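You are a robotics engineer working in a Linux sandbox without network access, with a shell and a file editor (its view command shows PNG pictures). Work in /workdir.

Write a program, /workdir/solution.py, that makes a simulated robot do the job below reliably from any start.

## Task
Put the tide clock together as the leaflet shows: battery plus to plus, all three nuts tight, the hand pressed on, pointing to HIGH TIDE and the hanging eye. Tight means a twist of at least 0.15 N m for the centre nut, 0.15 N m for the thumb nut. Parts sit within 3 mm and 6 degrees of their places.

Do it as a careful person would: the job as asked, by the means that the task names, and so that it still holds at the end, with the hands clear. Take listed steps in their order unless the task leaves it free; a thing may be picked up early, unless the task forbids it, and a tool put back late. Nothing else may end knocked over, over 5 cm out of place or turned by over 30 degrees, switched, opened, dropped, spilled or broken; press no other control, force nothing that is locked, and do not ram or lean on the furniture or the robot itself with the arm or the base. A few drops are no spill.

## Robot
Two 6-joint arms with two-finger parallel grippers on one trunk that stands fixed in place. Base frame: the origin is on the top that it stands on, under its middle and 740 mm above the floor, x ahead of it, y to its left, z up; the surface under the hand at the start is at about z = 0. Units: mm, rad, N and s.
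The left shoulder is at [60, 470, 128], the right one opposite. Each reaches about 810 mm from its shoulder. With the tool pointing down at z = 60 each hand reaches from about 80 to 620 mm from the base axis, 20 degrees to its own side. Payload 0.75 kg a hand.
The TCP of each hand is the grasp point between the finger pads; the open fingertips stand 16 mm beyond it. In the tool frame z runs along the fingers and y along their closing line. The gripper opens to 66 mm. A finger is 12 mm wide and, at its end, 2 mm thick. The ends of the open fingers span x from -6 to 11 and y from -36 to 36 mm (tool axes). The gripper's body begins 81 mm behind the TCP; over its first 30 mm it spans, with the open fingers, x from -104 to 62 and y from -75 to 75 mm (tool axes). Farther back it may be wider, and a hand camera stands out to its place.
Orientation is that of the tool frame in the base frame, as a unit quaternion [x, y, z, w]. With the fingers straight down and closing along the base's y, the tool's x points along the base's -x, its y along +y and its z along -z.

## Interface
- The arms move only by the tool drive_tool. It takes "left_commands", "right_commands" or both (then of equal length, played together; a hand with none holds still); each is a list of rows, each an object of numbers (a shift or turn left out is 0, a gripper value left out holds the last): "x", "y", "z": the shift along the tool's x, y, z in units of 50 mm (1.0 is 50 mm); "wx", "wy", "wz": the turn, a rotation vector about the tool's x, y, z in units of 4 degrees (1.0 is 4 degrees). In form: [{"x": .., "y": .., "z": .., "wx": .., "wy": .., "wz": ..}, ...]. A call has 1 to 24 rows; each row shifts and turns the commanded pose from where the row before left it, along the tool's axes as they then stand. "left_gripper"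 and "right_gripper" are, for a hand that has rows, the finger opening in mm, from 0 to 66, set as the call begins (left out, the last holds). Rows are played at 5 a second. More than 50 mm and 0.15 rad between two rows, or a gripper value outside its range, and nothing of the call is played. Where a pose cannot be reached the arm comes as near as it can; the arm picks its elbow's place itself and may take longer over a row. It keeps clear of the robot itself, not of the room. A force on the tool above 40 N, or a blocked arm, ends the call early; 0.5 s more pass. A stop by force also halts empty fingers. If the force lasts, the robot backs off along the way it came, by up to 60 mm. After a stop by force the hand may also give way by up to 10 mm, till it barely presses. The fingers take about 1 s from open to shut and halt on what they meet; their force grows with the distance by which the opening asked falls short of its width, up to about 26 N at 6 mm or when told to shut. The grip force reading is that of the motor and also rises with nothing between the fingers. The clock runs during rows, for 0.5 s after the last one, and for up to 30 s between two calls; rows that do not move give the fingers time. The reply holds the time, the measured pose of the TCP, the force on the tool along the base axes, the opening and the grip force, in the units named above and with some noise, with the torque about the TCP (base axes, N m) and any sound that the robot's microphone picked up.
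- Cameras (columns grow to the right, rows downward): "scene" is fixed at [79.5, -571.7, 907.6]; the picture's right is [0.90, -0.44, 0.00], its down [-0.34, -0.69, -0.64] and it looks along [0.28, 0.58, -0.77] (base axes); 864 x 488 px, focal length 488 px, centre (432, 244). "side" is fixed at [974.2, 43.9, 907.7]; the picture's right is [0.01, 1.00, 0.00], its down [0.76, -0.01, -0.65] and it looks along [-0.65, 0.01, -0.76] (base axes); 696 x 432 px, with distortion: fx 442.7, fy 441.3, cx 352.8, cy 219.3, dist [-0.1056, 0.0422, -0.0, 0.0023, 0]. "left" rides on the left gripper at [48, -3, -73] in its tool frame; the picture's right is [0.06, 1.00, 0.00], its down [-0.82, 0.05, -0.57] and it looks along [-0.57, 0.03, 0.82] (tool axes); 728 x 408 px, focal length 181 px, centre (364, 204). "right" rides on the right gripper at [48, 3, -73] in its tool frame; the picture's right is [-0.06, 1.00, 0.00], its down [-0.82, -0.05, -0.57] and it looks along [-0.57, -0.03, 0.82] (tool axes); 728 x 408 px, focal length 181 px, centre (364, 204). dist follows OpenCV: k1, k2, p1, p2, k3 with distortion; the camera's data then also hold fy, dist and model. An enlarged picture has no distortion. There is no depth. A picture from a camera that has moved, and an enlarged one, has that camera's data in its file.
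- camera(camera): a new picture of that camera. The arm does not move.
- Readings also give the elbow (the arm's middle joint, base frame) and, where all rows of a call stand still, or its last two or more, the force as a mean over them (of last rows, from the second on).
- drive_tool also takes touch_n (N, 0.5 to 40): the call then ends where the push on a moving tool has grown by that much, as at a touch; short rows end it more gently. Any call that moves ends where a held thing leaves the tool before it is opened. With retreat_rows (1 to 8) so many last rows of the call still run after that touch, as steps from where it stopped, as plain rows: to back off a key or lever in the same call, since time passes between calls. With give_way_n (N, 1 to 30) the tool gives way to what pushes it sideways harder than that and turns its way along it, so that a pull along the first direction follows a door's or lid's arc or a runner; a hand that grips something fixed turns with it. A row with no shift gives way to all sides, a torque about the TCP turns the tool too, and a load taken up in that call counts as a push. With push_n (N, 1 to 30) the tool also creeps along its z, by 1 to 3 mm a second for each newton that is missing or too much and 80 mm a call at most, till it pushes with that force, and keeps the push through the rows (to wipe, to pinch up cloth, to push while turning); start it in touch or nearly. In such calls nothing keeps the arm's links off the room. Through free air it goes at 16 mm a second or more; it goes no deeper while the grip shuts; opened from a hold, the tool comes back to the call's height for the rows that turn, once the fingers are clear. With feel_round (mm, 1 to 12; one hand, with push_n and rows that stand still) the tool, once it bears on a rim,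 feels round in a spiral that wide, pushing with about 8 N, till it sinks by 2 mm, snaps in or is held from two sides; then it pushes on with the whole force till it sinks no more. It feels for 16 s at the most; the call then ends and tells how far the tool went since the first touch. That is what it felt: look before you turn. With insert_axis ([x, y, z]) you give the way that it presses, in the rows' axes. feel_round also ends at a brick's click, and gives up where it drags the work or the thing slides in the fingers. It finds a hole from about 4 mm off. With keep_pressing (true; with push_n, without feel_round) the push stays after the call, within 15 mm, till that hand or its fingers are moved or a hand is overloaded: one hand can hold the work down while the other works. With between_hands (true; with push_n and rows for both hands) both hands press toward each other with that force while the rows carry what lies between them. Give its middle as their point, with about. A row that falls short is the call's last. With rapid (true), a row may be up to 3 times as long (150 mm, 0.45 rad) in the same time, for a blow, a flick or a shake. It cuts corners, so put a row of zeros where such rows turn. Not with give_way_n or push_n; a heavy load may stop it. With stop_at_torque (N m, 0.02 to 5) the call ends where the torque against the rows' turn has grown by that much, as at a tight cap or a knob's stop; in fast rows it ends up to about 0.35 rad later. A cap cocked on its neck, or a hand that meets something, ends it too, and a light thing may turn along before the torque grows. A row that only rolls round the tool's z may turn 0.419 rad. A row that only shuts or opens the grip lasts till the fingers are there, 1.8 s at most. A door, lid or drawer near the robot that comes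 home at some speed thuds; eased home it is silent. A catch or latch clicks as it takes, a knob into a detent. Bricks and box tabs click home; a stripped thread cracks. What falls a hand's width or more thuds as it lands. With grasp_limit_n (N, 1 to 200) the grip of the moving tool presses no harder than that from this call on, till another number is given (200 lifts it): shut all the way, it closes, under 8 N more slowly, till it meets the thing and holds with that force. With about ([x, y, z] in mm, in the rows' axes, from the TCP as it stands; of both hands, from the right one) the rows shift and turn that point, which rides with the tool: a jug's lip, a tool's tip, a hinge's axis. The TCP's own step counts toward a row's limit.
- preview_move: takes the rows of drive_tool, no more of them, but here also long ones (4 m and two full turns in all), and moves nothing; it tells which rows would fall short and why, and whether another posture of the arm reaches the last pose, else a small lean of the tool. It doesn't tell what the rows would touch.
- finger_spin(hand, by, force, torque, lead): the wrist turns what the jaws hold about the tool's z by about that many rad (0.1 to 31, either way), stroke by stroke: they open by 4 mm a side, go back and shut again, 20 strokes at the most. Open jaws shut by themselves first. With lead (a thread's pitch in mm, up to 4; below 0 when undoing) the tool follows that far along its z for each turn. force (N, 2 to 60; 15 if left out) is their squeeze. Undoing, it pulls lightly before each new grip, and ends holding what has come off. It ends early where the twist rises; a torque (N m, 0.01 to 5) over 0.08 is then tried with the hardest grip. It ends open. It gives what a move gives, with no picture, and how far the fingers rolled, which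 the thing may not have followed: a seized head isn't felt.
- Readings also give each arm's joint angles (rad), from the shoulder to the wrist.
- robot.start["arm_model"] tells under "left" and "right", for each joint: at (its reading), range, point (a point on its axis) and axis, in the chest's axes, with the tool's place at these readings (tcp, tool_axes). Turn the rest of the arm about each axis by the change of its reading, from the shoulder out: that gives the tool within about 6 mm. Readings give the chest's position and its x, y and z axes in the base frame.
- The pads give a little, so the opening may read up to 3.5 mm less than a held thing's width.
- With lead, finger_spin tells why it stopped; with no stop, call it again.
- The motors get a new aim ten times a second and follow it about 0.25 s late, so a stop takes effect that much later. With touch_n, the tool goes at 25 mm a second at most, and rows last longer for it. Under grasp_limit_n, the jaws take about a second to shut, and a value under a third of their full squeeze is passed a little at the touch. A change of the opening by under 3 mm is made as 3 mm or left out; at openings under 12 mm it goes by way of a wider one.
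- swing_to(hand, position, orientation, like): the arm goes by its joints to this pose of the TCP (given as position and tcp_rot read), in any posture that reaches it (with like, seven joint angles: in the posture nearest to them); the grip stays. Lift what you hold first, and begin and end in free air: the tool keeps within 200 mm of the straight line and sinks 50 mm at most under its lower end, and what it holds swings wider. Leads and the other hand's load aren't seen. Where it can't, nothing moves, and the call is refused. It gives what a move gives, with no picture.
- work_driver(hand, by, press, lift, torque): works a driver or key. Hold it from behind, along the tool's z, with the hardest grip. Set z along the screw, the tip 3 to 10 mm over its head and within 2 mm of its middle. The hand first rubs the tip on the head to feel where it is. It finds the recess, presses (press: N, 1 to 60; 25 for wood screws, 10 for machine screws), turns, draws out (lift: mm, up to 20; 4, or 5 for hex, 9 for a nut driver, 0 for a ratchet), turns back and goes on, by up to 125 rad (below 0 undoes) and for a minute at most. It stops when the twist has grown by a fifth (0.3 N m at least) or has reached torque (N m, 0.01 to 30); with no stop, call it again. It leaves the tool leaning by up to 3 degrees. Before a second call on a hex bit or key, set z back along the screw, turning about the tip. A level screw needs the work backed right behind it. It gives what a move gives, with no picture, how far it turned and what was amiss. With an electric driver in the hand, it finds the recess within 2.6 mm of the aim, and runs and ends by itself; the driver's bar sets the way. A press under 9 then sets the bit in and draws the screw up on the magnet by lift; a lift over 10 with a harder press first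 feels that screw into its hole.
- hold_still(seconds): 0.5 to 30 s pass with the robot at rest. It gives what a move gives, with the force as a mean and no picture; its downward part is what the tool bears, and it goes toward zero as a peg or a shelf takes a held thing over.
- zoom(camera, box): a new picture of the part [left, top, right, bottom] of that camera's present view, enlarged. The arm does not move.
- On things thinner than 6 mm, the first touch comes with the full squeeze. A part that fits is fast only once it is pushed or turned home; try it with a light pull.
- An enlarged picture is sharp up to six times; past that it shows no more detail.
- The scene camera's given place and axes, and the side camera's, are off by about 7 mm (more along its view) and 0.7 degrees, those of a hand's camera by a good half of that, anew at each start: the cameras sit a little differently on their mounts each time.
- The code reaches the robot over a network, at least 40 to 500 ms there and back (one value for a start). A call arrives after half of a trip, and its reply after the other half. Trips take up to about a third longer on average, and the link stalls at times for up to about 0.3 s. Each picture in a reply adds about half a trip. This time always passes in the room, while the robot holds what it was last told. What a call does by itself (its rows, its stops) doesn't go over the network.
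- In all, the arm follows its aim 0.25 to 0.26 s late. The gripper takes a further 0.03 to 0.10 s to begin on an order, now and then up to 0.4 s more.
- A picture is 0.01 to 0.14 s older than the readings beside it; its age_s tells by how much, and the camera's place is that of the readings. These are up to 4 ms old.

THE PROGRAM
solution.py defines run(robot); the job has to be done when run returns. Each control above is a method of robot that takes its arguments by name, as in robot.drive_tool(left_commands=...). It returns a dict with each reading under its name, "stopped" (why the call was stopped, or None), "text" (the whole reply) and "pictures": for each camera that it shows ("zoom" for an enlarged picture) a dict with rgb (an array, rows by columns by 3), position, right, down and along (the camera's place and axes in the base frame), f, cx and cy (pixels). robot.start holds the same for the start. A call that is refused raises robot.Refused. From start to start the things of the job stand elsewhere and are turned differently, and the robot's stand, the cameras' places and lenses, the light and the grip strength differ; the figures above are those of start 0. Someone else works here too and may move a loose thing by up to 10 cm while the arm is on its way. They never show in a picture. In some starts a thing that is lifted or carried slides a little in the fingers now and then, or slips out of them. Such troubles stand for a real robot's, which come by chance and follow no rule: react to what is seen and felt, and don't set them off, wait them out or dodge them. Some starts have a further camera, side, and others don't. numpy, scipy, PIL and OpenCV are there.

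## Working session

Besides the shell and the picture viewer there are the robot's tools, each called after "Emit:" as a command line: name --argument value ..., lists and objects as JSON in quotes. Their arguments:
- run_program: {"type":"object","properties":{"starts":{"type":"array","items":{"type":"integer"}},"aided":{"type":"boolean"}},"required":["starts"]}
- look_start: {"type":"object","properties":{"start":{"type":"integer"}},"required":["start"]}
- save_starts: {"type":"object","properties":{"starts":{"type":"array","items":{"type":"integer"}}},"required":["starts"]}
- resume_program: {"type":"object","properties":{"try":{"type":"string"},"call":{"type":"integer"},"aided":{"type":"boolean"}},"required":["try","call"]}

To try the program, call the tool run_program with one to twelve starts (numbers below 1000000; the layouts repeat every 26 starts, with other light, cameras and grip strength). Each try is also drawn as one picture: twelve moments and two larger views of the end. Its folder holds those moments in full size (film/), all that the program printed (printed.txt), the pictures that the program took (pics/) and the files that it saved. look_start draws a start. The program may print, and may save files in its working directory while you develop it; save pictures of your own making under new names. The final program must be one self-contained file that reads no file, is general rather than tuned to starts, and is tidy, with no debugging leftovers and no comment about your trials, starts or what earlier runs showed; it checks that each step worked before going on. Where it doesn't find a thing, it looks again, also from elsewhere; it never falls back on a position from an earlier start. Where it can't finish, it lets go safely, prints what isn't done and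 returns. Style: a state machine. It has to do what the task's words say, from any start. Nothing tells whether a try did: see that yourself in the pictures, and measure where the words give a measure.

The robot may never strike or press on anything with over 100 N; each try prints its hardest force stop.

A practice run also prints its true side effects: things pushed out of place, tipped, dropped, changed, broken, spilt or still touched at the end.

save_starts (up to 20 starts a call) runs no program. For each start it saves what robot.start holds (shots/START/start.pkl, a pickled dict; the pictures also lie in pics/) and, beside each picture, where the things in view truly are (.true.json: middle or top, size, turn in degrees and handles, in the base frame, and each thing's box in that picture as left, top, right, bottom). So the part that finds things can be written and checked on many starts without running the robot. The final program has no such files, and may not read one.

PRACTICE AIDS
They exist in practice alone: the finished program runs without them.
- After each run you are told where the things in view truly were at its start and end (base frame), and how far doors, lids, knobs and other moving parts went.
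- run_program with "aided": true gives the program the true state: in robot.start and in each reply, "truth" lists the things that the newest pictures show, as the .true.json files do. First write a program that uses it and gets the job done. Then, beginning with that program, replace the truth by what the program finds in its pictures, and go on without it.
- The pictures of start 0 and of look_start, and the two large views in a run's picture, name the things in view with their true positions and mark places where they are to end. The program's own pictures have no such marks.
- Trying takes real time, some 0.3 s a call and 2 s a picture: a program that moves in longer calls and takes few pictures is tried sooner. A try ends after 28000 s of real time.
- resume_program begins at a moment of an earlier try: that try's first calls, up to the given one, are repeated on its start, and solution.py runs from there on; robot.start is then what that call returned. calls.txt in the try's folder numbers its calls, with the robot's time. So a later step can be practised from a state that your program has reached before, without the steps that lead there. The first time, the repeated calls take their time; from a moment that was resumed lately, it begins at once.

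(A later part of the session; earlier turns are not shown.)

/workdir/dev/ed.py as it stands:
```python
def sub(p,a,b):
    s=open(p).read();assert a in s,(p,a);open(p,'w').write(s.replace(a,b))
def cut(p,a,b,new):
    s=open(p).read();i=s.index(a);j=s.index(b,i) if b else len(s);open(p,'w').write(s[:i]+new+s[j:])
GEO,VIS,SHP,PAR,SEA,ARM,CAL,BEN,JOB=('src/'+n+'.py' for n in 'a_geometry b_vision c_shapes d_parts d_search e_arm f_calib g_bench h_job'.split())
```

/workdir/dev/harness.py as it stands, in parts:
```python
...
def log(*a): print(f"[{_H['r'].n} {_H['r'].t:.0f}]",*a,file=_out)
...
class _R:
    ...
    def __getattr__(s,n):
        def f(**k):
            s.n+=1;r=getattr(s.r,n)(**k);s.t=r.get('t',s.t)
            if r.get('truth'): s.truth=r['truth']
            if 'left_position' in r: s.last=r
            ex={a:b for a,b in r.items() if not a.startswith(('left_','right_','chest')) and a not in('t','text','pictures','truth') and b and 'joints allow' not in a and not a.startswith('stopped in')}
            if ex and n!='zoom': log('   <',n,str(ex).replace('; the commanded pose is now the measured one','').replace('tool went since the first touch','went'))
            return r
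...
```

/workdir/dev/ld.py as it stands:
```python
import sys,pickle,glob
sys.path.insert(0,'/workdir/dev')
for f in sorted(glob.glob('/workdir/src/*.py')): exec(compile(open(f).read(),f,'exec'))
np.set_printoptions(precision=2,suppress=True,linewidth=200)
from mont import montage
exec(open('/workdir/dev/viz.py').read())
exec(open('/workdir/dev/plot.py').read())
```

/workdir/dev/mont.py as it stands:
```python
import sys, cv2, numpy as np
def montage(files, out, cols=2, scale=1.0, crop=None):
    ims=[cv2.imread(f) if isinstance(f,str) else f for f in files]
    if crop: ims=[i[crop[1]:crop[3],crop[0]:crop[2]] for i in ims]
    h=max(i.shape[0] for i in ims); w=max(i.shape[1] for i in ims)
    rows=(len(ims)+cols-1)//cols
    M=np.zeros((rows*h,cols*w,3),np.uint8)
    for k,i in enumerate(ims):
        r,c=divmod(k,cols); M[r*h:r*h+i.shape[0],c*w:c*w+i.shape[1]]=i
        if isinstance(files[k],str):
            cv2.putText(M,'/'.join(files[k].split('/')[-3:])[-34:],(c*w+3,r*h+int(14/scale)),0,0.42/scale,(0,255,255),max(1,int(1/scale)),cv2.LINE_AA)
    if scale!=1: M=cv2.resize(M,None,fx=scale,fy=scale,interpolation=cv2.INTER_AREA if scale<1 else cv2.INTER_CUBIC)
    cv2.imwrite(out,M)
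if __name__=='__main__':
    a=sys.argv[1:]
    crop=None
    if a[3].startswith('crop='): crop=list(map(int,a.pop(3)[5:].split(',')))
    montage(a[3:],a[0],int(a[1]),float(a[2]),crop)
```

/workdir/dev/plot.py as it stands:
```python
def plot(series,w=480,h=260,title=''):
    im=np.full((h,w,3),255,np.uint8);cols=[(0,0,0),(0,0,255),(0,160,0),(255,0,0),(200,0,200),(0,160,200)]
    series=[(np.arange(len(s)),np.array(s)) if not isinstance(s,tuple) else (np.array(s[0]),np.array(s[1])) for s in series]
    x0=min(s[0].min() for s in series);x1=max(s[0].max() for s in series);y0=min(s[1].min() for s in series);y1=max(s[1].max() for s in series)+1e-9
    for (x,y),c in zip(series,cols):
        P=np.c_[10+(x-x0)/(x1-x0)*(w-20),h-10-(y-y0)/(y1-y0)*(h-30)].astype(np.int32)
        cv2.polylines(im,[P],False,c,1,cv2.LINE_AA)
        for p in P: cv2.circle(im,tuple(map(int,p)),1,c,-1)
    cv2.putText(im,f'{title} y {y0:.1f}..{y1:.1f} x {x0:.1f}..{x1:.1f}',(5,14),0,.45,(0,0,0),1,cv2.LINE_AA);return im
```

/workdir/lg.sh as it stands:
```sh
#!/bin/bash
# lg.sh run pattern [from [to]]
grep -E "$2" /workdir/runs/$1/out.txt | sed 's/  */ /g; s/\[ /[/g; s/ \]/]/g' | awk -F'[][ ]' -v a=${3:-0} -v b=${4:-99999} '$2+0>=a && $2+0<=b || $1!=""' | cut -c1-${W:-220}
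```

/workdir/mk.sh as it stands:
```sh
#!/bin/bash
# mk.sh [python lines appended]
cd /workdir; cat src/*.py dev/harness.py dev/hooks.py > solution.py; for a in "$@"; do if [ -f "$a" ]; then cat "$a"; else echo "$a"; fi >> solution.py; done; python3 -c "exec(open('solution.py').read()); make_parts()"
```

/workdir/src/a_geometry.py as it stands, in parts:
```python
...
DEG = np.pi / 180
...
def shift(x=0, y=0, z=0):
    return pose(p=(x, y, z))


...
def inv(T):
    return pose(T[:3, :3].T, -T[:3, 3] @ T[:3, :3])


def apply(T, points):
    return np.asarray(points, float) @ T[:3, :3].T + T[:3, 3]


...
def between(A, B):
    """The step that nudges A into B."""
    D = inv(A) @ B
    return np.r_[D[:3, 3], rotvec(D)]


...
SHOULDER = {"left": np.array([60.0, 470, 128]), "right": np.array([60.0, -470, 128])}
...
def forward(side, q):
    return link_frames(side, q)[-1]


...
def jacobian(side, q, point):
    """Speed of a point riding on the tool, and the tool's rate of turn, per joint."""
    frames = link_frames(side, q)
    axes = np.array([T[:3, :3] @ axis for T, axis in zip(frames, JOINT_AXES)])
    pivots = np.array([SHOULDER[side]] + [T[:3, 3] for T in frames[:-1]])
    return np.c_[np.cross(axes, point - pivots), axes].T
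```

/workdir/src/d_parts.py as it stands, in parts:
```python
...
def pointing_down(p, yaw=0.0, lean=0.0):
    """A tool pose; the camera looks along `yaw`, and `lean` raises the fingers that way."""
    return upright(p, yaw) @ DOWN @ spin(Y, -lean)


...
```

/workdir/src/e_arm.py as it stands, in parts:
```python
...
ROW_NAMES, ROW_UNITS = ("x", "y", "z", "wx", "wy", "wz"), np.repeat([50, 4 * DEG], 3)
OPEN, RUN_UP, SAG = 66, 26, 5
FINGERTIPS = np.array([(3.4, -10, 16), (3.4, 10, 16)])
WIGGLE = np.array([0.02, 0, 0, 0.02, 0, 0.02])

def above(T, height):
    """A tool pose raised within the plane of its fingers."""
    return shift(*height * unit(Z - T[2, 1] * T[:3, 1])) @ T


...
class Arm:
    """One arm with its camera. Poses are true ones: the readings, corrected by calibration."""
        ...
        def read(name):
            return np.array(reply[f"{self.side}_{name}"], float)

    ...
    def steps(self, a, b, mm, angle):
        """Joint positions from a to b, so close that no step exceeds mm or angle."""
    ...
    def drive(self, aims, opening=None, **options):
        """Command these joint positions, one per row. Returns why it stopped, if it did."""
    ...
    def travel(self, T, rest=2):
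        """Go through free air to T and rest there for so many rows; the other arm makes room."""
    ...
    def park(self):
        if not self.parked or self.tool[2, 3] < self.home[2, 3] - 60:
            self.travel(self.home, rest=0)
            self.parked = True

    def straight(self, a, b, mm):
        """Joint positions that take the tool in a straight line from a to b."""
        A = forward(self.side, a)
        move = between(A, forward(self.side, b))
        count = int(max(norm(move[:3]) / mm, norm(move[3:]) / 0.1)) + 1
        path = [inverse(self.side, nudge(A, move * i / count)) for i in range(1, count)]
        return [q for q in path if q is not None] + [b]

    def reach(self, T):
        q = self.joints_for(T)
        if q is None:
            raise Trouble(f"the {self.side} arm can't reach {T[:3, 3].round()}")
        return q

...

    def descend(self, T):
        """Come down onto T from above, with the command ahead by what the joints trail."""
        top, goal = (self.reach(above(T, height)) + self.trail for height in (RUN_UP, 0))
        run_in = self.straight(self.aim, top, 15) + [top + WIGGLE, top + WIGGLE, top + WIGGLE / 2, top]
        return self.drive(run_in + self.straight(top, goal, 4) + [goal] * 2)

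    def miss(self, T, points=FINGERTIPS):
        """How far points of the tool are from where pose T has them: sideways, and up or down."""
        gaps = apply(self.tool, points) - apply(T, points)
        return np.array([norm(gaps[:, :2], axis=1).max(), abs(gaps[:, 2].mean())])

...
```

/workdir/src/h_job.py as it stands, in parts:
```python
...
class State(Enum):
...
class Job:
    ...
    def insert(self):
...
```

```bash
cd /workdir; W=170 ./lg.sh 021_start28 . 170 | grep -v "grip\|cand\|descend\|CHOOSE\|== SCREW" | awk '/INSERT centrenut/{f=1} f'
```

```text
[190 395] ===== INSERT centrenut cpu 56
[196 410] sink off [0.33 -0.28 7.18 0.07 -0.27 0.03] F [0.9 0.5 7.9] Mz 0.01 lag 3 w 21.6 
[197 410] load centre nut True change [0.23 -0.42 -0.12 -0.19 0.01 -0.] vs plan [0.1 -0.11 1.21 0.06 0.26 0.03] w 21.6
[198 414] roll 5.5 off [0.5 0.43 6.07 0.12 -0.44 45.38] F [-0.6 1.6 8.4] Mz 0.04 lag 7 w 21.6 
[199 418] roll -5.5 34.0 tip [-1.76 1.54 58.53] F [-0.9 1.5 0.3] Mz -0.01 lag -10 w 33.6 
[200 418] glance centre nut True 0.81 128 [0.85 -0.12 -0.18 0.09 -0.43 -0.] [-0.31 0.15 54.89] [[296, 100, 61, 139]] [[297, 100, 44, -89]] [[304, 100, 35, -90]]
[204 433] roll 5.5 0.0 tip [0.35 0.79 58.75] F [-1. 1.5 0.] Mz 0.0 lag 18 w 21.6 
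[205 436] roll -5.5 34.0 tip [-0.76 0.45 58.37] F [-0.6 0.2 0.8] Mz 0.03 lag -6 w 33.6 
[206 436] glance centre nut True 0.76 119 [-0.41 -0.04 -1.15 0. 0. -0.] [0.03 0.37 53.74] [[296, 100, 60, -175]] [[296, 100, 44, -90]] [[304, 100, 35, -90]]
[207 440] roll 5.5 0.0 tip [-0.48 0.69 58.07] F [2. -0.4 0.6] Mz 0.01 lag 14 w 21.6 
[208 444] roll -5.5 34.0 tip [-0.69 0.36 57.47] F [-0.2 0.6 -0.3] Mz 0.0 lag -11 w 33.6 
[209 444] glance centre nut True 0.78 120 [0.88 -0.46 -0.92 0. 0. -0.] [-0.96 0.39 52.81] [[296, 100, 59, -129]] [[295, 101, 44, -90]] [[304, 100, 35, -90]]
[210 448] roll 5.5 0.0 tip [-0.28 0.59 57.17] F [-0.5 1.7 0.] Mz 0.02 lag 20 w 21.6 
[211 453] roll -5.5 34.0 tip [-1.64 0.34 56.9] F [-2.3 2.4 0.] Mz -0.05 lag -13 w 33.6 
[212 453] glance centre nut True 0.82 124 [0.17 -0.22 -1.19 0. 0. -0.] [-1.21 0.51 51.62] [[295, 100, 58, -84]] [[295, 101, 44, -91]] [[303, 101, 35, -90]]
[213 457] roll 5.5 0.0 tip [-0.52 0.88 56.48] F [-0.8 0.1 0.4] Mz 0.02 lag 17 w 21.8 
[214 460] roll -5.5 34.0 tip [-1.12 0.57 56.19] F [-0.9 0.5 -0.2] Mz 0.01 lag -3 w 33.8 
[215 460] glance centre nut True 0.82 116 [0.07 -0.04 -1.06 0. 0. -0.] [-1.29 0.52 50.56] [[295, 100, 57, -38]] [[295, 101, 44, -91]] [[303, 101, 35, -90]]
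[216 465] roll 5.5 0.0 tip [-0.43 1.37 56.09] F [0.7 1.5 0.7] Mz 0.01 lag 16 w 21.8 
[217 468] roll -5.5 34.0 tip [-0.75 0.33 56.29] F [-0.1 0.9 0.] Mz -0.04 lag -11 w 33.8 
[218 468] glance centre nut True 0.86 103 [-0.14 -0.28 -1.02 0. 0. -0.] [-1.29 0.83 49.54] [[295, 101, 55, 8]] [[295, 101, 44, -92]] [[303, 101, 35, -90]]
[218 468] ===== TIGHTEN centrenut cpu 57
[225 483] bear 13.0 tip [-2.16 5.47 52.23] F [2.5 -3.1 13.7] Mz 0.01 lag 1 w 21.8 
[226 485] twist 0.25 tip [-1.11 5.9 52.2] F [0.4 -0.7 10.] Mz 0.05 lag 12 w 21.8 
[227 486] twist 0.25 tip [-0.33 5.96 52.2] F [2.4 -0.6 8.5] Mz 0.03 lag 3 w 21.8 
[228 488] twist 0.25 tip [0.55 5.57 51.9] F [1.4 -0.5 8.9] Mz 0.05 lag 5 w 21.8 
[229 489] twist 0.25 tip [1.09 5.26 51.89] F [1.5 -0.7 9.8] Mz 0.03 lag 12 w 21.8 
[230 491] twist 0.25 tip [1.49 4.85 52.08] F [2. -0.5 8.6] Mz 0.02 lag 5 w 21.8 
[231 492] twist 0.25 tip [1.57 4.33 52.09] F [2.1 -1.5 8.2] Mz 0.07 lag 11 w 21.8 
[232 494] twist 0.25 tip [1.66 3.25 52.] F [1.7 -1.1 10.] Mz 0.07 lag 10 w 21.8 
[233 496] twist 0.25 tip [1.57 2.41 51.62] F [0.4 0.1 8.3] Mz 0.07 lag 8 w 21.8 
[234 497] twist 0.25 tip [1.27 1.33 51.63] F [0.5 -0.2 9.3] Mz 0.04 lag 11 w 21.8 
[235 499] twist 0.25 tip [0.76 0.61 51.74] F [1.3 -1.4 8.8] Mz 0.06 lag 5 w 21.8 
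[236 500] twist 0.25 tip [-0.12 0.13 51.65] F [0.9 -1.2 8.9] Mz 0.04 lag 13 w 21.8 
[237 502] twist 0.25 tip [-0.62 -0.45 51.66] F [1.3 -1.1 9.] Mz 0.03 lag 11 w 21.8 
[238 503] twist 0.25 tip [-1.99 -0.93 51.37] F [3. -3.3 12.1] Mz 0.05 lag 2 w 21.8 
[239 505] twist 0.25 tip [-2.69 -0.89 51.39] F [2.4 -2.5 13.9] Mz 0.01 lag 5 w 21.8 
[240 507] twist 0.25 tip [-3.5 -0.68 51.3] F [1.5 -1.8 14.8] Mz 0.01 lag 9 w 21.8 
[241 508] twist 0.25 tip [-4.25 -0.57 51.03] F [1.2 -2. 14.7] Mz 0.03 lag 5 w 21.8 
[242 510] twist 0.25 tip [-4.77 0.12 51.04] F [1.8 -2.7 15.5] Mz 0.09 lag 10 w 21.8 
[243 511] twist 0.24 tip [-5.34 0.93 51.03] F [0.5 -3.2 15.3] Mz 0.05 lag 11 w 21.8 
[244 513] twist 0.25 tip [-5.36 1.65 50.73] F [1.7 -2.5 16.] Mz 0.13 lag 14 w 21.8 
[245 514] twist 0.19 tip [-5.39 2.57 50.52] F [0.5 -2.3 16.4] Mz 0.16 lag 14 w 21.8 
[246 516] twist 0.15 tip [-5.64 3.22 50.04] F [0.1 -1.3 9.4] Mz 0.18 lag 16 w 21.6 
[247 517] twist 0.13 tip [-5.66 3.75 48.92] F [2.3 -2.9 13.6] Mz 0.01 lag 7 w 21.2 
[248 519] twist 0.25 tip [-5.66 4.81 48.54] F [2.6 -3.2 12.2] Mz 0.31 lag 22 w 20.4 
[250 522] ===== CHECK centrenut cpu 57
[252 523] glance back True 0.87 221 [-2.11 2.03 -0.05 0. 0. -0.72]
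[257 535] inspect centre nut [284.58 98.28 49.15 160.2 0.] marks [0.76 0.79] [[294, 102, 54, 85]] off [-0.28 0.17 0.37 0. 0. 0.27]
[257 535] ===== LOCATE hand cpu 62
[261 543] inspect hand [441.1 403.31 7.82 26.75 0.] marks [0.91 0.91] [[459, 414, 14, -63]]
[261 543] plan hand direct 0.32 left lean 0 30 [284.86 98.1 60.78 -1.33 0.]
[261 543] ===== PICK hand cpu 64
[263 547] glance hand True 0.95 192 [0.01 0.19 -0.25 0. 0. -0.03]
[269 561] load hand True change [0.73 -0.36 1.5 0.99 0.09 1.11] vs plan [-1.6 -0.55 -1.99 -1.11 0.36 -1.13] w 13.0
[269 561] ===== CARRY hand cpu 65
[271 565] load hand True change [0.05 0.02 0.03 0.29 -0.35 0.03] vs plan [-1.55 -0.63 -2.02 -1.4 0.01 -1.16] w 13.0
[272 565] glance back True 0.81 154 [-0.34 -0.28 -0.03 0. 0. -0.02]
[272 565] ===== INSERT hand cpu 65
[277 578] sink off [0.13 0.02 2.6 -0.17 0.1 0.32] F [-0.8 2.1 10.4] Mz 0.02 lag 8 w 13.0 
[278 581] < drive_tool {'heard': 'snap'}
[278 581] press (25, 10) {} off [0.91 -0.2 0.19 -0.68 -0.4 0.25] F [-4. 7.6 26.3] w 13.0
[279 581] load hand True change [1.3 0.26 -1.08 -0.13 -0.55 0.01] vs plan [-2.66 -0.28 -0.97 -1.28 -0.54 -1.16] w 13.0
[281 584] ===== CHECK hand cpu 65
[283 586] glance back True 0.84 301 [0.2 0.1 -0.01 0. 0. -0.04]
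[288 592] inspect hand [284.37 97.29 60.63 -0.9 0.] marks [0.74 0.74] [[306, 101, 67, -91]] off [-0.32 -0.63 -0.11 0. 0. 0.49]
[288 592] ===== LOCATE rim cpu 68
[293 603] inspect rim [288.03 -217.86 8.03 77.08 0.] marks [0.9 0.9] [[300, -214, 27, -12]]
[293 603] plan rim direct 1.65 right lean 0 19.5 [284.71 97.91 17.74 -1.39 0.]
[293 603] ===== PICK rim cpu 70
[295 608] glance rim True 0.91 413 [-0.02 -0.25 0.29 0. 0. 0.04]
[301 621] load rim True change [-2.34 1.54 0.05 -0.8 -0.65 4.02] vs plan [-0.51 0.11 -1.13 0.2 -1.2 -3.99] w 2.7
[301 621] ===== CARRY rim cpu 71
[303 625] load rim True change [-0.07 -0.09 -0. -0.11 0.06 0.09] vs plan [-0.58 0.09 -1.24 0.32 -1.24 -4.08] w 2.7
[304 625] glance back True 0.97 60 [0.2 -0.19 0.1 0. 0. -0.14]
[304 625] ===== INSERT rim cpu 71
[312 650] sink off [0.1 1.33 23.31 0.43 -0.06 -0.] F [3. 8.2 2.8] Mz -0.07 lag -3 w 2.7 
[313 650] load rim True change [-0.01 -0.18 -0.56 0.08 0.77 -0.26] vs plan [-0.91 0.27 -1.05 0.77 -0.61 -3.82] w 2.7
[313 650] ===== RECOVER rim cpu 72
```

```bash
cd /workdir && W=150 ./lg.sh 021_start28 . 303 | grep -v "grip\|cand\|CHOOSE"; W=150 ./lg.sh 021_start29 . 270 | grep -v "grip\|cand\|CHOOSE\|twist 0.25"; ./lg.sh 021_start28 calib;./lg.sh 021_start29 calib; python3 dev/mont.py tmp/m.png 2 1 $(ls runs/021_start28/o/*  | tail -4) $(ls runs/021_start29/o/*  | tail -2)
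```

```text
[303 625] load rim True change [-0.07 -0.09 -0. -0.11 0.06 0.09] vs plan [-0.58 0.09 -1.24 0.32 -1.24 -4.08] w 2.7
[304 625] glance back True 0.97 60 [0.2 -0.19 0.1 0. 0. -0.14]
[304 625] ===== INSERT rim cpu 71
[305 629] descend right [-0.87 -1.94 16.71 2.12 -0.77 -0.18] F [3.3 8.8 -1.8] None
[306 633] descend right [-0.63 -2.47 12.1 1.33 -0.79 0.15] F [3.8 7.5 -2.] None
[307 637] descend right [0.62 -1.34 5.13 0.8 -0.2 0.27] F [3.5 8.4 -0.8] None
[308 640] descend right [0.62 -1.19 4.9 0.62 -0.03 0.02] F [4.3 10.1 0.2] None
[309 644] descend right [0.36 -0.61 4.74 0.21 -0.23 -0.09] F [3.1 10.3 -1.3] None
[310 648] descend right [0.7 -0.07 0.14 0.12 0.08 0.02] F [3.6 8.8 -2.4] None
[312 650] sink off [0.1 1.33 23.31 0.43 -0.06 -0.] F [3. 8.2 2.8] Mz -0.07 lag -3 w 2.7 
[313 650] load rim True change [-0.01 -0.18 -0.56 0.08 0.77 -0.26] vs plan [-0.91 0.27 -1.05 0.77 -0.61 -3.82] w 2.7
[313 650] ===== RECOVER rim cpu 72
[270 578] inspect centre nut [338.82 135.89 48.91 166.36 0.] marks [0.7 0.71] [[329, 135, 54, 87]] off [-0.02 0.48 -0.08 0. 0. -1.63]
[270 578] ===== LOCATE hand cpu 81
[271 585] < drive_tool {'stops so far': '1, the hardest at 43 N'}
[273 587] < drive_tool {'stops so far': '1, the hardest at 43 N'}
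[274 587] inspect hand [274.29 506.36 8.61 -172.95 0.] marks [0.9 0.9] [[253, 504, 14, 97]]
[274 587] plan hand direct 0.26 left lean 0 30 [338.78 135.41 60.99 -6.13 0.]
[274 587] ===== PICK hand cpu 83
[275 591] < drive_tool {'stops so far': '1, the hardest at 43 N'}
[276 591] glance hand True 0.95 184 [0.58 -0.04 0.93 0. 0. 0.05]
[277 593] < drive_tool {'stops so far': '1, the hardest at 43 N'}
[278 597] < drive_tool {'stops so far': '1, the hardest at 43 N'}
[278 597] descend left [-0.25 -0.87 -5.74 0.07 0.37 0.52] F [0.9 0.8 1.8] None
[279 600] < drive_tool {'stops so far': '1, the hardest at 43 N'}
[279 600] descend left [-0.69 0.11 -0.59 -0.01 -0.11 -0.26] F [-0.7 0.6 3.1] None
[280 602] < drive_tool {'stops so far': '1, the hardest at 43 N'}
[281 605] < drive_tool {'stops so far': '1, the hardest at 43 N'}
[282 605] load hand True change [0.78 0.15 0.02 -0.05 0.02 0.12] vs plan [0.97 -0.11 0.16 -0.02 0.07 0.15] w 13.1
[282 605] ===== CARRY hand cpu 84
[283 610] < drive_tool {'stops so far': '1, the hardest at 43 N'}
[284 613] < drive_tool {'stops so far': '1, the hardest at 43 N'}
[285 613] load hand True change [0.38 -0.01 0.02 -0.04 0.02 0.04] vs plan [1.36 -0.12 0.14 -0.07 0.05 0.11] w 13.1
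[286 613] glance back True 0.79 170 [-0.25 0.24 -0. 0. 0. 0.09]
[286 613] ===== INSERT hand cpu 84
[287 617] < drive_tool {'stops so far': '1, the hardest at 43 N'}
[287 617] descend left [0.37 0.09 -5.04 0.19 -0.37 0.6] F [-0.4 -0.5 0.7] None
[288 620] < drive_tool {'stops so far': '1, the hardest at 43 N'}
[288 620] descend left [0.04 -0.04 0.01 0.07 0.1 -0.31] F [0.5 0.5 1.1] None
[289 622] < drive_tool {'stops so far': '1, the hardest at 43 N'}
[290 623] < drive_tool {'stops so far': '1, the hardest at 43 N'}
[290 623] sink off [0.38 -0.26 1.63 -0.05 -0.31 0.4] F [0.1 1. 6.5] Mz 0.02 lag -3 w 13.1 
[291 626] < drive_tool {'heard': 'snap', 'stops so far': '1, the hardest at 43 N'}
[291 626] press (25, 10) {} off [2.2 -0.78 -2.24 -0.92 -1.17 0.41] F [-4.1 7.9 25.1] w 13.1
[292 626] load hand True change [-1.03 -0.09 -0.03 0.03 0.01 0.16] vs plan [0.33 -0.01 0.17 -0.03 0.05 -0.05] w 13.1
[293 627] < drive_tool {'stopped': 'stopped in row 1 (left hand): the force on the tool passed its limit at 40 N (the readings are from after the stop
[294 628] < drive_tool {'stops so far': '2, the hardest at 43 N'}
[294 628] ===== CHECK hand cpu 84
[295 630] < drive_tool {'stops so far': '2, the hardest at 43 N'}
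[296 630] glance back True 0.8 280 [0.27 -0.05 0.05 0. 0. -0.02]
[297 632] < swing_to {'stops so far': '2, the hardest at 43 N'}
[298 637] < drive_tool {'stops so far': '2, the hardest at 43 N'}
[300 639] < drive_tool {'stops so far': '2, the hardest at 43 N'}
[301 639] inspect hand [339.03 136.01 61.32 -5.66 0.] marks [0.72 0.72] [[341, 134, 67, -96]] off [0.16 0.43 0.27 0. 0. 0.4]
[301 639] ===== LOCATE rim cpu 86
[302 644] < drive_tool {'stops so far': '2, the hardest at 43 N'}
[303 645] < swing_to {'stops so far': '2, the hardest at 43 N'}
[304 648] < drive_tool {'stops so far': '2, the hardest at 43 N'}
[306 651] < drive_tool {'stops so far': '2, the hardest at 43 N'}
[307 651] inspect rim [362.53 -216.88 8.58 92.47 0.] marks [0.9 0.9] [[352, -218, 27, 2]]
[307 651] plan rim direct 4.12 right lean 20 19.5 [338.82 135.6 18.05 -6.06 0.]
[307 651] ===== PICK rim cpu 90
[308 656] < drive_tool {'stops so far': '2, the hardest at 43 N'}
[309 656] glance rim True 0.94 394 [-0.24 -0.16 0.14 0. 0. -0.]
[310 658] < drive_tool {'stops so far': '2, the hardest at 43 N'}
[311 662] < drive_tool {'stops so far': '2, the hardest at 43 N'}
[311 662] descend right [0.55 0.89 -3.7 0.01 0.26 0.27] F [0.4 0.6 1.7] None
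[312 666] < drive_tool {'stops so far': '2, the hardest at 43 N'}
[312 666] descend right [0.64 -0.53 0.69 -0.02 -0.13 -0.18] F [1.6 0.6 2.3] None
[313 668] < drive_tool {'stops so far': '2, the hardest at 43 N'}
[314 670] < drive_tool {'stops so far': '2, the hardest at 43 N'}
[315 670] load rim True change [-1.25 -1.34 -1.89 -0.67 1.64 -0.85] vs plan [-0.58 0.06 -1.44 1.53 -0.04 1.86] w 3.0
[315 670] ===== CARRY rim cpu 90
[316 675] < drive_tool {'stops so far': '2, the hardest at 43 N'}
[317 675] load rim True change [-0.13 0.04 -0.29 -0.36 0.2 0.02] vs plan [-0.34 0.21 -1.39 1.86 -0.28 1.95] w 3.0
[318 675] glance back True 0.84 31 [-0.12 0.39 0. 0. 0. 0.]
[318 675] ===== INSERT rim cpu 90
[319 680] < drive_tool {'stops so far': '2, the hardest at 43 N'}
[319 680] descend right [-3.08 -3.47 10.66 1.16 -1.26 0.1] F [2.6 7. 6.6] None
[320 683] < drive_tool {'stops so far': '2, the hardest at 43 N'}
[320 683] descend right [-3.98 -0.28 9.07 0.57 -0.34 0.28] F [4.5 10. 0.1] None
[321 687] < drive_tool {'stops so far': '2, the hardest at 43 N'}
[321 687] descend right [-6.08 -1.64 9.78 0.84 -0.83 0.27] F [3.1 10. -1.9] None
[322 691] < drive_tool {'stops so far': '2, the hardest at 43 N'}
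[322 691] descend right [-5.64 -1.03 7.96 0.63 -0.85 0.4] F [3.6 9.3 -1.8] None
[323 695] < drive_tool {'stops so far': '2, the hardest at 43 N'}
[323 695] descend right [-5.02 -0.76 7. 0.37 -0.7 0.6] F [4.8 11.2 -3.5] None
[324 698] < drive_tool {'stops so far': '2, the hardest at 43 N'}
[324 698] descend right [-3.99 -0.88 4.64 0.19 -0.82 0.56] F [5.1 10.9 -2.8] None
[325 702] < drive_tool {'stops so far': '2, the hardest at 43 N'}
[325 702] descend right [-2.59 -1.45 2.82 0.18 -0.36 0.37] F [5.3 9.9 -2.9] None
[326 706] < drive_tool {'stops so far': '2, the hardest at 43 N'}
[326 706] descend right [2.63 0.34 -6.76 -0.17 0.19 -0.13] F [3.9 8.2 -2.1] None
[327 709] < drive_tool {'stops so far': '2, the hardest at 43 N'}
[327 709] descend right [0.68 0.33 -2.27 -0.14 0.31 -0.03] F [1.5 2.8 -3.6] None
[328 710] < drive_tool {'stops so far': '2, the hardest at 43 N'}
[329 712] < drive_tool {'stops so far': '2, the hardest at 43 N'}
[330 713] < drive_tool {'stops so far': '2, the hardest at 43 N'}
[330 713] sink off [0.63 0.79 22.33 0.64 -0.02 -0.09] F [2.6 9.2 0.5] Mz 0.01 lag -9 w 2.8 
[331 713] load rim True change [0.33 -0.15 1.41 0.58 -0.59 -0.5] vs plan [-0.12 -0.15 -2.02 0.95 -0.02 2.15] w 2.8
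[331 713] ===== RECOVER rim cpu 91
[51 101] calib left [287.44 95.92 0. -0.45 0.] [1.51 3.58 2.54 3.24 2.25 1.61 4.05 1.61 1.78] [0. -0. -0.2 -0.86 0.58 -0. -1.07 -0.52 1.1 -1. -0.5 -0.38 0.52 -0.06 0.67 -0.02]
[71 146] calib right [287.44 95.92 0. -0.45 0.] [0.55 1.84 0.49 0.9 0.5 1.52 0.89 1.31 2.37] [-2.24 -1.04 -0.29 0.2 0.23 -0.44 -1. -0.1 -0.86 -0.22 0.26 -0.96 -0.01 -0.97 -0.27 0.37]
[54 119] calib left [339.82 135.62 0. -5.6 0.] [0.6 0.89 1.38 0.87 1.13 0.9 1.18 0.72 1.06] [0. 0. -0.14 0.46 0.18 0. -0.77 0.1 -0.95 -0.33 -0.32 -1.11 0.65 -0.2 1.31 -0.72]
[75 164] calib right [339.82 135.62 0. -5.6 0.] [0.78 0.8 0.83 0.62 0.28 0.74 0.94 1.32 0.48] [0.55 -0.3 -0.26 -0.12 -0.21 -0.8 -0.46 0.84 -0.44 -0.2 0.22 -0.37 -0.69 -0.03 -0.68 0.71]
```

View /workdir/tmp/m.png

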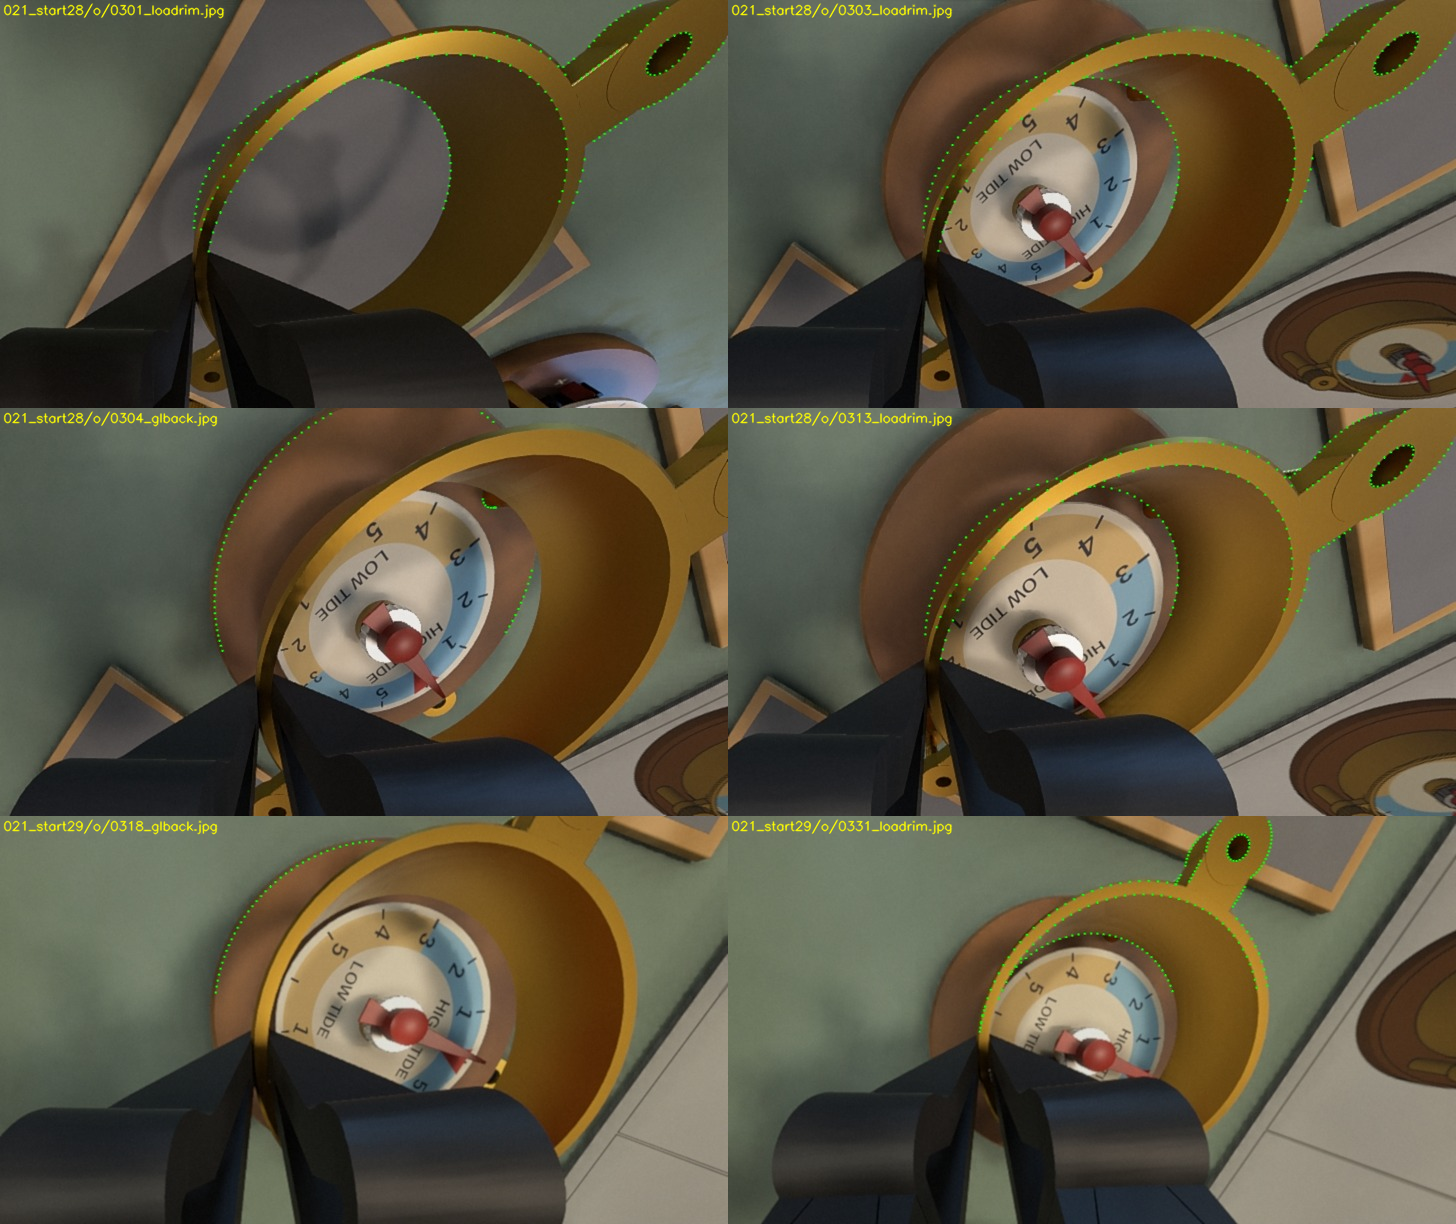

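```bash
cd /workdir && cat > tmp/t.py <<'E'
exec(open('/workdir/dev/ld.py').read())
for r in ('021_start28','021_start29'):
    D=np.loadtxt(f'runs/{r}/stiff.txt')
    for d in D[-16:]:
        print(int(d[0]),d[7:13],np.round((d[7:13]-d[1:7])*1e3).astype(int),d[13:16],d[16:19],forward('right',d[7:13])[:3,3].round())
    print()
E
python3 tmp/t.py
```

```text
0 [ 0.64  0.02  1.67 -0.    1.51 -0.19] [ 3  0 12 -3  2  5] [-3.3 -3.2 -1.2] [ 0.01 -0.04 -0.01] [ 343. -260.  193.]
0 [0.65 0.07 1.92 0.   1.21 0.01] [-2 -1  1  0  5 -5] [0.2 1.1 1.9] [-0.1   0.11  0.03] [ 334. -261.  104.]
0 [0.65 0.07 1.92 0.   1.2  0.01] [-1  0  3 -1  1 -4] [1.2 0.  1.3] [-0.07  0.09  0.02] [ 334. -260.  103.]
0 [0.65 0.15 2.   0.   1.04 0.01] [ 2  1 -2  0  4 -1] [-0.2  0.8  0.9] [-0.1   0.12 -0.03] [ 334. -259.   55.]
0 [0.65 0.15 2.01 0.   1.02 0.01] [ 3  2 -1  1  2  1] [ 1.2 -0.3  1.4] [-0.1   0.14 -0.03] [ 335. -259.   49.]
0 [0.65 0.16 2.   0.   1.03 0.01] [ 2  4 -2 -1  5 -2] [-0.9  0.5  6.5] [-0.04 -0.09  0.02] [ 335. -260.   49.]
0 [0.65 0.09 1.91 0.   1.23 0.01] [ 0 36 21  0 -7  2] [-1.1  0.1 -7.1] [-0.05 -0.23  0.  ] [ 330. -263.   96.]
0 [1.19 0.94 0.45 0.02 1.81 1.99] [ -2  -6  65   2 -31  -2] [-2.1 -5.8 -4.8] [-0.11  0.1  -0.02] [266.  52. 111.]
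0 [1.19 0.92 0.63 0.02 1.66 1.98] [ 0 39 -2  2  2 -4] [ 3.3  8.8 -1.8] [-0.21  0.13 -0.03] [266.  52.  69.]
0 [1.19 0.9  0.65 0.02 1.64 1.99] [ 2 47  2 -1  6  0] [ 3.8  7.5 -2. ] [-0.29  0.14 -0.05] [265.  52.  73.]
0 [1.19 0.89 0.64 0.02 1.65 1.99] [ 2 54 -7  2 14  5] [ 3.5  8.4 -0.8] [-0.36  0.1  -0.08] [265.  54.  80.]
0 [1.19 0.89 0.65 0.02 1.64 1.99] [ 2 55 -2  5 10  3] [ 4.3 10.1  0.2] [-0.36  0.1  -0.07] [266.  54.  80.]
0 [1.19 0.89 0.66 0.02 1.63 1.99] [ 4 54  7  0  2  2] [ 3.1 10.3 -1.3] [-0.35  0.15 -0.01] [266.  54.  80.]
0 [1.19 0.89 0.64 0.02 1.64 1.99] [ 3 55 -6  4 10  3] [ 3.6  8.8 -2.4] [-0.29  0.21 -0.02] [266.  54.  85.]
0 [1.19 0.88 0.66 0.02 1.63 1.99] [  3  55 -10   3  12   1] [ 3.6  8.6 -1.4] [-0.3   0.13  0.  ] [267.  55.  81.]
0 [1.19 0.88 0.68 0.02 1.61 1.99] [  3  49 -14   3  17   3] [3.  8.2 2.8] [-0.4   0.06 -0.07] [267.  55.  80.]

0 [ 0.56  0.46  1.57 -0.01  1.48  0.07] [ 1  4  1  1 -2  2] [1.6 0.6 2.3] [-0.05  0.11 -0.02] [ 385. -265.   51.]
0 [ 0.56  0.47  1.57 -0.    1.48  0.07] [-1  7 -1  3  0 -4] [-0.8  0.   4.3] [ 0.11 -0.1   0.1 ] [ 385. -265.   50.]
0 [ 0.56  0.43  1.48 -0.01  1.65  0.07] [  1  45  22  -3 -16   2] [ 0.   0.6 -6. ] [-0.12 -0.19  0.03] [ 382. -268.   91.]
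0 [1.14 0.94 0.5  0.19 1.49 2.36] [-2 28 12 -1  0  2] [ 1.9  3.3 -1.1] [-0.16  0.21  0.  ] [282. 106. 103.]
0 [1.15 0.91 0.66 0.19 1.34 2.33] [ 5 30 -9 -2  8  2] [2.6 7.  6.6] [-0.1  -0.22  0.  ] [280. 109.  73.]
0 [1.14 0.9  0.69 0.2  1.31 2.32] [ 3 43 -3  2  1  0] [ 4.5 10.   0.1] [0.01 0.09 0.09] [284. 109.  74.]
0 [1.14 0.9  0.7  0.2  1.32 2.32] [ 2 50  9  1  1 -2] [ 3.1 10.  -1.9] [-0.16  0.2   0.12] [283. 107.  72.]
0 [1.14 0.89 0.69 0.2  1.32 2.32] [ 1 53 13 -1  1  1] [ 3.6  9.3 -1.8] [-0.12  0.15  0.08] [284. 107.  74.]
0 [1.14 0.89 0.7  0.19 1.31 2.33] [ 1 52 23 -3 -6  6] [ 4.8 11.2 -3.5] [-0.23  0.2   0.01] [284. 107.  75.]
0 [1.14 0.89 0.69 0.19 1.32 2.33] [ 2 52 24 -9 -2 12] [ 5.1 10.9 -2.8] [-0.23  0.19  0.01] [284. 107.  78.]
0 [1.14 0.88 0.7  0.2  1.31 2.33] [  2  46  37  -6 -10  10] [ 5.3  9.9 -2.9] [-0.21  0.19  0.04] [283. 108.  80.]
0 [1.14 0.88 0.67 0.2  1.34 2.32] [ 2 44 10 -6  9 10] [ 3.9  8.2 -2.1] [-0.22  0.23  0.  ] [284. 110.  91.]
0 [1.14 0.88 0.69 0.2  1.32 2.32] [ 1 40 25 -3 -4  7] [ 1.5  2.8 -3.6] [-0.05  0.09 -0.01] [284. 109.  86.]
0 [1.14 0.88 0.69 0.2  1.31 2.32] [ 1 40 19 -3  3  8] [ 4.2  7.7 -2.8] [-0.23  0.2   0.01] [284. 109.  86.]
0 [1.14 0.88 0.71 0.2  1.3  2.32] [ 0 39 17 -2  5  9] [ 1.8  5.8 -3. ] [-0.22  0.18  0.02] [284. 109.  82.]
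0 [1.14 0.87 0.72 0.2  1.28 2.31] [ 1 36 19 -2  1  9] [2.6 9.2 0.5] [-0.31  0.1   0.01] [284. 110.  78.]
```

```bash
cd /workdir && sed -i "s/and 'joints allow' not in a/and 'joints allow' not in a and 'stops so' not in a/" dev/harness.py; W=150 ./lg.sh 021_start27 . 132 | grep -v "cand\|CHOOSE"; W=130 ./lg.sh 021_start26 . 76; grep -m2 -B3 "passed its" runs/021_start29/out.txt | cut -c1-200 | head -5;  python3 dev/mont.py tmp/m.png 2 .8 $(ls runs/021_start27/o/*  | tail -2)
```

```text
[132 298] glance back True 0.75 358 [0.03 -0.43 0.04 0. 0. 0.]
[136 303] inspect movement [264.71 38.77 18.07 -0.83 0.] marks [0.64 0.64] [[266, 37, 43, -91]] off [-0.24 0.47 0.37 0. 0. 0.27]
[136 303] ===== LOCATE dial cpu 51
[140 310] inspect dial [349.57 307.51 19.26 -1.66 0.] marks [0.93 0.93] [[343, 306, 26, -92]]
[140 310] plan dial direct 0.5 left lean 0 36 [264.94 38.3 37.71 -1.1 0.]
[140 310] ===== PICK dial cpu 53
[142 315] glance dial True 0.95 454 [-0.16 -0.1 0.5 0. 0. 0.04]
[143 316] grip 36 35.9
[144 320] descend left [0.7 0.65 -3.97 -0.04 0.3 0.17] F [-0.3 -0.3 1.5] None
[145 323] descend left [-0.69 -0.36 -0.12 -0.04 -0.27 0.06] F [1.1 -1.2 2.6] None
[146 325] grip 0 18.5
[147 327] < drive_tool {'stopped': 'stopped in row 8 (left hand): the held thing left the tool'}
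[148 327] load dial False change [0. 0. 0. 0. 0. 0.] vs plan [0.54 0.54 -0.08 0.03 0.29 0.42] w 0.0
[148 327] ===== RECOVER dial cpu 54
[77 192] inspect battery [350.47 266.18 15.18 18.35 90.] marks [0.75 0.74] [[348, 264, 15, 18]]
[77 192] plan battery direct 0.5 left lean 0 30 [311.02 102.11 29. -87.58 90.]
[77 192] ===== PICK battery cpu 45
[79 197] glance battery True 0.8 152 [1.31 -0.08 0.75 -0.1 0. 0.]
[80 199] grip 30 29.9
[81 203] descend left [0.04 1.88 -5.03 -0.21 -0.18 -0.24] F [-0.2 0.2 1.9] None
[82 206] descend left [-0.68 -1.05 -0.61 -0.06 0.26 0.1] F [0.4 0.5 1.1] None
[83 208] grip 0 0.0
[83 208] ===== RECOVER battery cpu 46
[97 234]    < drive_tool {'heard': 'snap'}
[97 234] press (25, 10) {} off [ 0.13 -2.13 -5.8  -1.17 -0.53  0.48] F [-7.7 10.1 25. ] w 12.9
[98 234] load battery True change [ 0.19  1.5  -2.34  0.8  -3.01  0.01] vs plan [ 1.45  1.54  0.15 -0.11 -0.48 -0.11] w 12.9
[99 235]    < drive_tool {'stopped': 'stopped in row 1 (left hand): the force on the tool passed its limit at 43 N (the readings are from after the stop)', 'stops so far': '1, the hardest at 43 N'}
--
```

View /workdir/tmp/m.png

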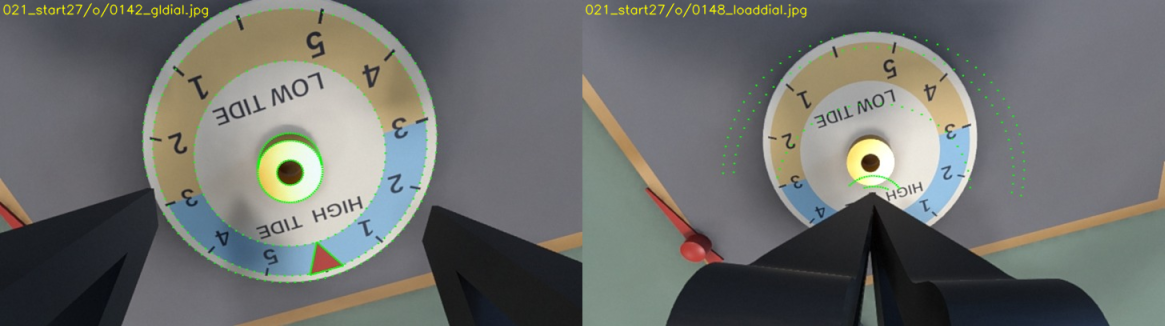

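```bash
cd /workdir && cat > tmp/ed1.py <<'E'
exec(open('dev/ed.py').read())
cut(ARM,'    def descend(self','    def miss(self','''    def column(self, T, heights):
        """Commands that bring the tool down through these heights over T.

        Far out the shoulder would have to turn back on the way, and would stick:
        there it stays as it is, and the other joints make up for it.
        """
        goal, aims = self.reach(T), []
        for height in heights:
            q = self.reach(above(T, height))
            backward = np.sign(height) * max(np.sign(height) * (q[1] - goal[1]), 0)
            J = jacobian(self.side, q, forward(self.side, q)[:3, 3]) * np.repeat([1, 200], 3)[:, None]
            others = np.linalg.lstsq(np.delete(J, 1, axis=1), J[:, 1] * backward, rcond=None)[0]
            aims.append(q + np.insert(others, 1, -backward) + self.trail)
        return aims

    def descend(self, T):
        """Come down onto T so that every joint arrives from the same side each time."""
        path = self.column(T, np.linspace(RUN_UP, 0, ROWS))
        wound = path[0] + WIND_UP
        run_in = self.straight(self.aim, path[0], 15) + self.steps(path[0], wound, 42, 0.13)
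        return self.drive(run_in + [*np.linspace(wound, path[0], 4)[:-1], *path, path[-1], path[-1]])

''')
sub(ARM,'WIGGLE = np.array([0.02, 0, 0, 0.02, 0, 0.02])','WIND_UP = np.array([0.015, -0.07, -0.035, 0.035, 0.06, 0.025])\nROWS = 6')
sub(ARM,'OPEN, RUN_UP, SAG = 66, 26, 5','OPEN, RUN_UP, SAG = 66, 22, 3')
E
python3 tmp/ed1.py; cat > dev/x3.py <<'E'
RESUME='/workdir/runs/021_start28/ck/304_INSERT_rim.pkl'
def EXPERIMENT(job):
    global ROWS
    b,p,a=job.bench,job.part,job.plan.arm
    def trial(a,T,tag,n=5):
        global ROWS
        for ROWS in (3,6,12):
            a.trail=np.zeros(6);E=[];Q=[]
            for i in range(n):
                Arm.descend(a,T);E.append(np.r_[apply(a.tool,(0,0,16))-apply(T,(0,0,16)),between(T,a.tool)[5]/DEG]);Q.append((a.q-a.aim)*1e3)
            log('RES',tag,ROWS,'mean',np.mean(E,0),'sd',np.std(E,0),'lag',np.mean(Q,0).round(),np.std(Q,0).round(1))
    goal=b.back.T@p.seat@inv(p.in_hand)
    trial(a,shift(z=p.entry+26)@goal,'rim')
    a.travel(above(a.tool,0)@np.eye(4)) if 0 else None
    a.park();a=a.other
    for r,az in ((250,-1.2),(450,-1.4),(530,-1.4),(575,-1.3)):
        T=pointing_down(SHOULDER['left']*[1,1,0]+(r*np.cos(az),r*np.sin(az),75),az)
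        a.travel(above(T,45));log('RES',a.q);trial(a,T,r)
    job.state=State.END
E
./mk.sh dev/x3.py
```

```text
(no output)
```

Emit:
resume_program --try "021_start28" --call 304

```text
start 28: the program ran to its end; ended at 682 s after 15 calls; force stops 0; side effects: clock rim is still touched; picture: runs/022_start28/film.png
truly, at the start (base frame, mm): tide clock back middle [305.0, 100.0, 35.0], turned -90.0 degrees; clock movement middle [279.0, 454.0, 33.0], turned 38.0 degrees; tide dial middle [394.0, 346.0, 26.0], turned -91.0 degrees; porthole rim middle [300.0, -214.0, 27.0], turned -12.0 degrees; battery middle [321.0, 263.0, 15.0], turned 41.0 degrees; centre nut middle [300.0, -39.0, 14.0], turned -64.0 degrees; clock hand middle [459.0, 414.0, 14.0], turned -63.0 degrees; thumb nut middle [532.0, -161.0, 7.0], turned -109.0 degrees; thumb nut middle [476.0, -155.0, 9.0], turned -35.0 degrees; movement board middle [345.0, 367.0, 10.0], turned -91.0 degrees; porthole board middle [335.0, -160.0, 4.0], turned -90.0 degrees; tide clock leaflet middle [600.0, 100.0, 133.0], turned -90.0 degrees
truly, at the end (base frame, mm): tide clock back middle [302.0, 102.0, 35.0], turned -91.0 degrees; clock movement middle [303.0, 101.0, 43.0], turned -91.0 degrees; tide dial middle [294.0, 102.0, 43.0], turned -92.0 degrees; porthole rim middle [290.0, 101.0, 70.0], turned -91.0 degrees; battery middle [265.0, 102.0, 29.0], turned -91.0 degrees; centre nut middle [294.0, 101.0, 54.0], turned 86.0 degrees; clock hand middle [306.0, 101.0, 67.0], turned -91.0 degrees; thumb nut middle [532.0, -161.0, 7.0], turned -109.0 degrees; thumb nut middle [476.0, -155.0, 9.0], turned -35.0 degrees; porthole board middle [335.0, -160.0, 4.0], turned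 -90.0 degrees; movement board middle [345.0, 367.0, 10.0], turned -91.0 degrees; tide clock leaflet middle [600.0, 100.0, 133.0], turned -90.0 degrees
Traceback (most recent call last):
  File "solution.py", line 1780, in run
    if EXPERIMENT: EXPERIMENT(job)
                   ~~~~~~~~~~^^^^^
  File "solution.py", line 1831, in EXPERIMENT
    a.park();a=a.other
    ~~~~~~^^
  File "solution.py", line 1040, in park
    self.travel(self.home, rest=0)
    ~~~~~~~~~~~^^^^^^^^^^^^^^^^^^^
  File "solution.py", line 1031, in travel
    raise Trouble(f"the {self.side} arm has no free way to {T[:3, 3].round()}")
<run_path>.Trouble: the right arm has no free way to [ 320. -470.  238.]

calls 319 t 682 INSERT rim
```

```bash
cd /workdir && ./lg.sh $(ls -t runs | head -1) 'RES|Error|Trouble|<'
```

```text
[309 640] RES rim 3 mean [-2.9 -1.7 -11.5 0.02] sd [0.4 0.19 1.36 0.15] lag [3. 8. 24. 2. -9. 3.] [0.9 3.8 6.7 1.9 4.4 2.7]
[314 658] RES rim 6 mean [-3.57 -1.34 -13.1 0.11] sd [0.49 0.22 1.35 0.16] lag [4. 12. 21. 3. -8. 5.] [0.8 4.9 9.9 2. 7. 2.5]
[319 682] RES rim 12 mean [-4.6 -0.96 -14.97 0.24] sd [0.44 0.3 1.26 0.05] lag [5. 13. 26. 6. -12. 9.] [0.7 4.1 8.4 1. 6.2 0.2]
 raise Trouble(f"the {self.side} arm has no free way to {T[:3, 3].round()}")
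<run_path>.Trouble: the right arm has no free way to [320. -470. 238.]
```

```bash
cd /workdir && sed -i "/trial(a,shift(z=p.entry/d; s/    a.park();a=a.other/    a.drive(a.steps(a.aim,a.reach(a.home),30,.1));a.parked=True;a.home=shift(z=-50)@a.home;a=a.other/" dev/x3.py && ./mk.sh dev/x3.py
```

```text
(no output)
```

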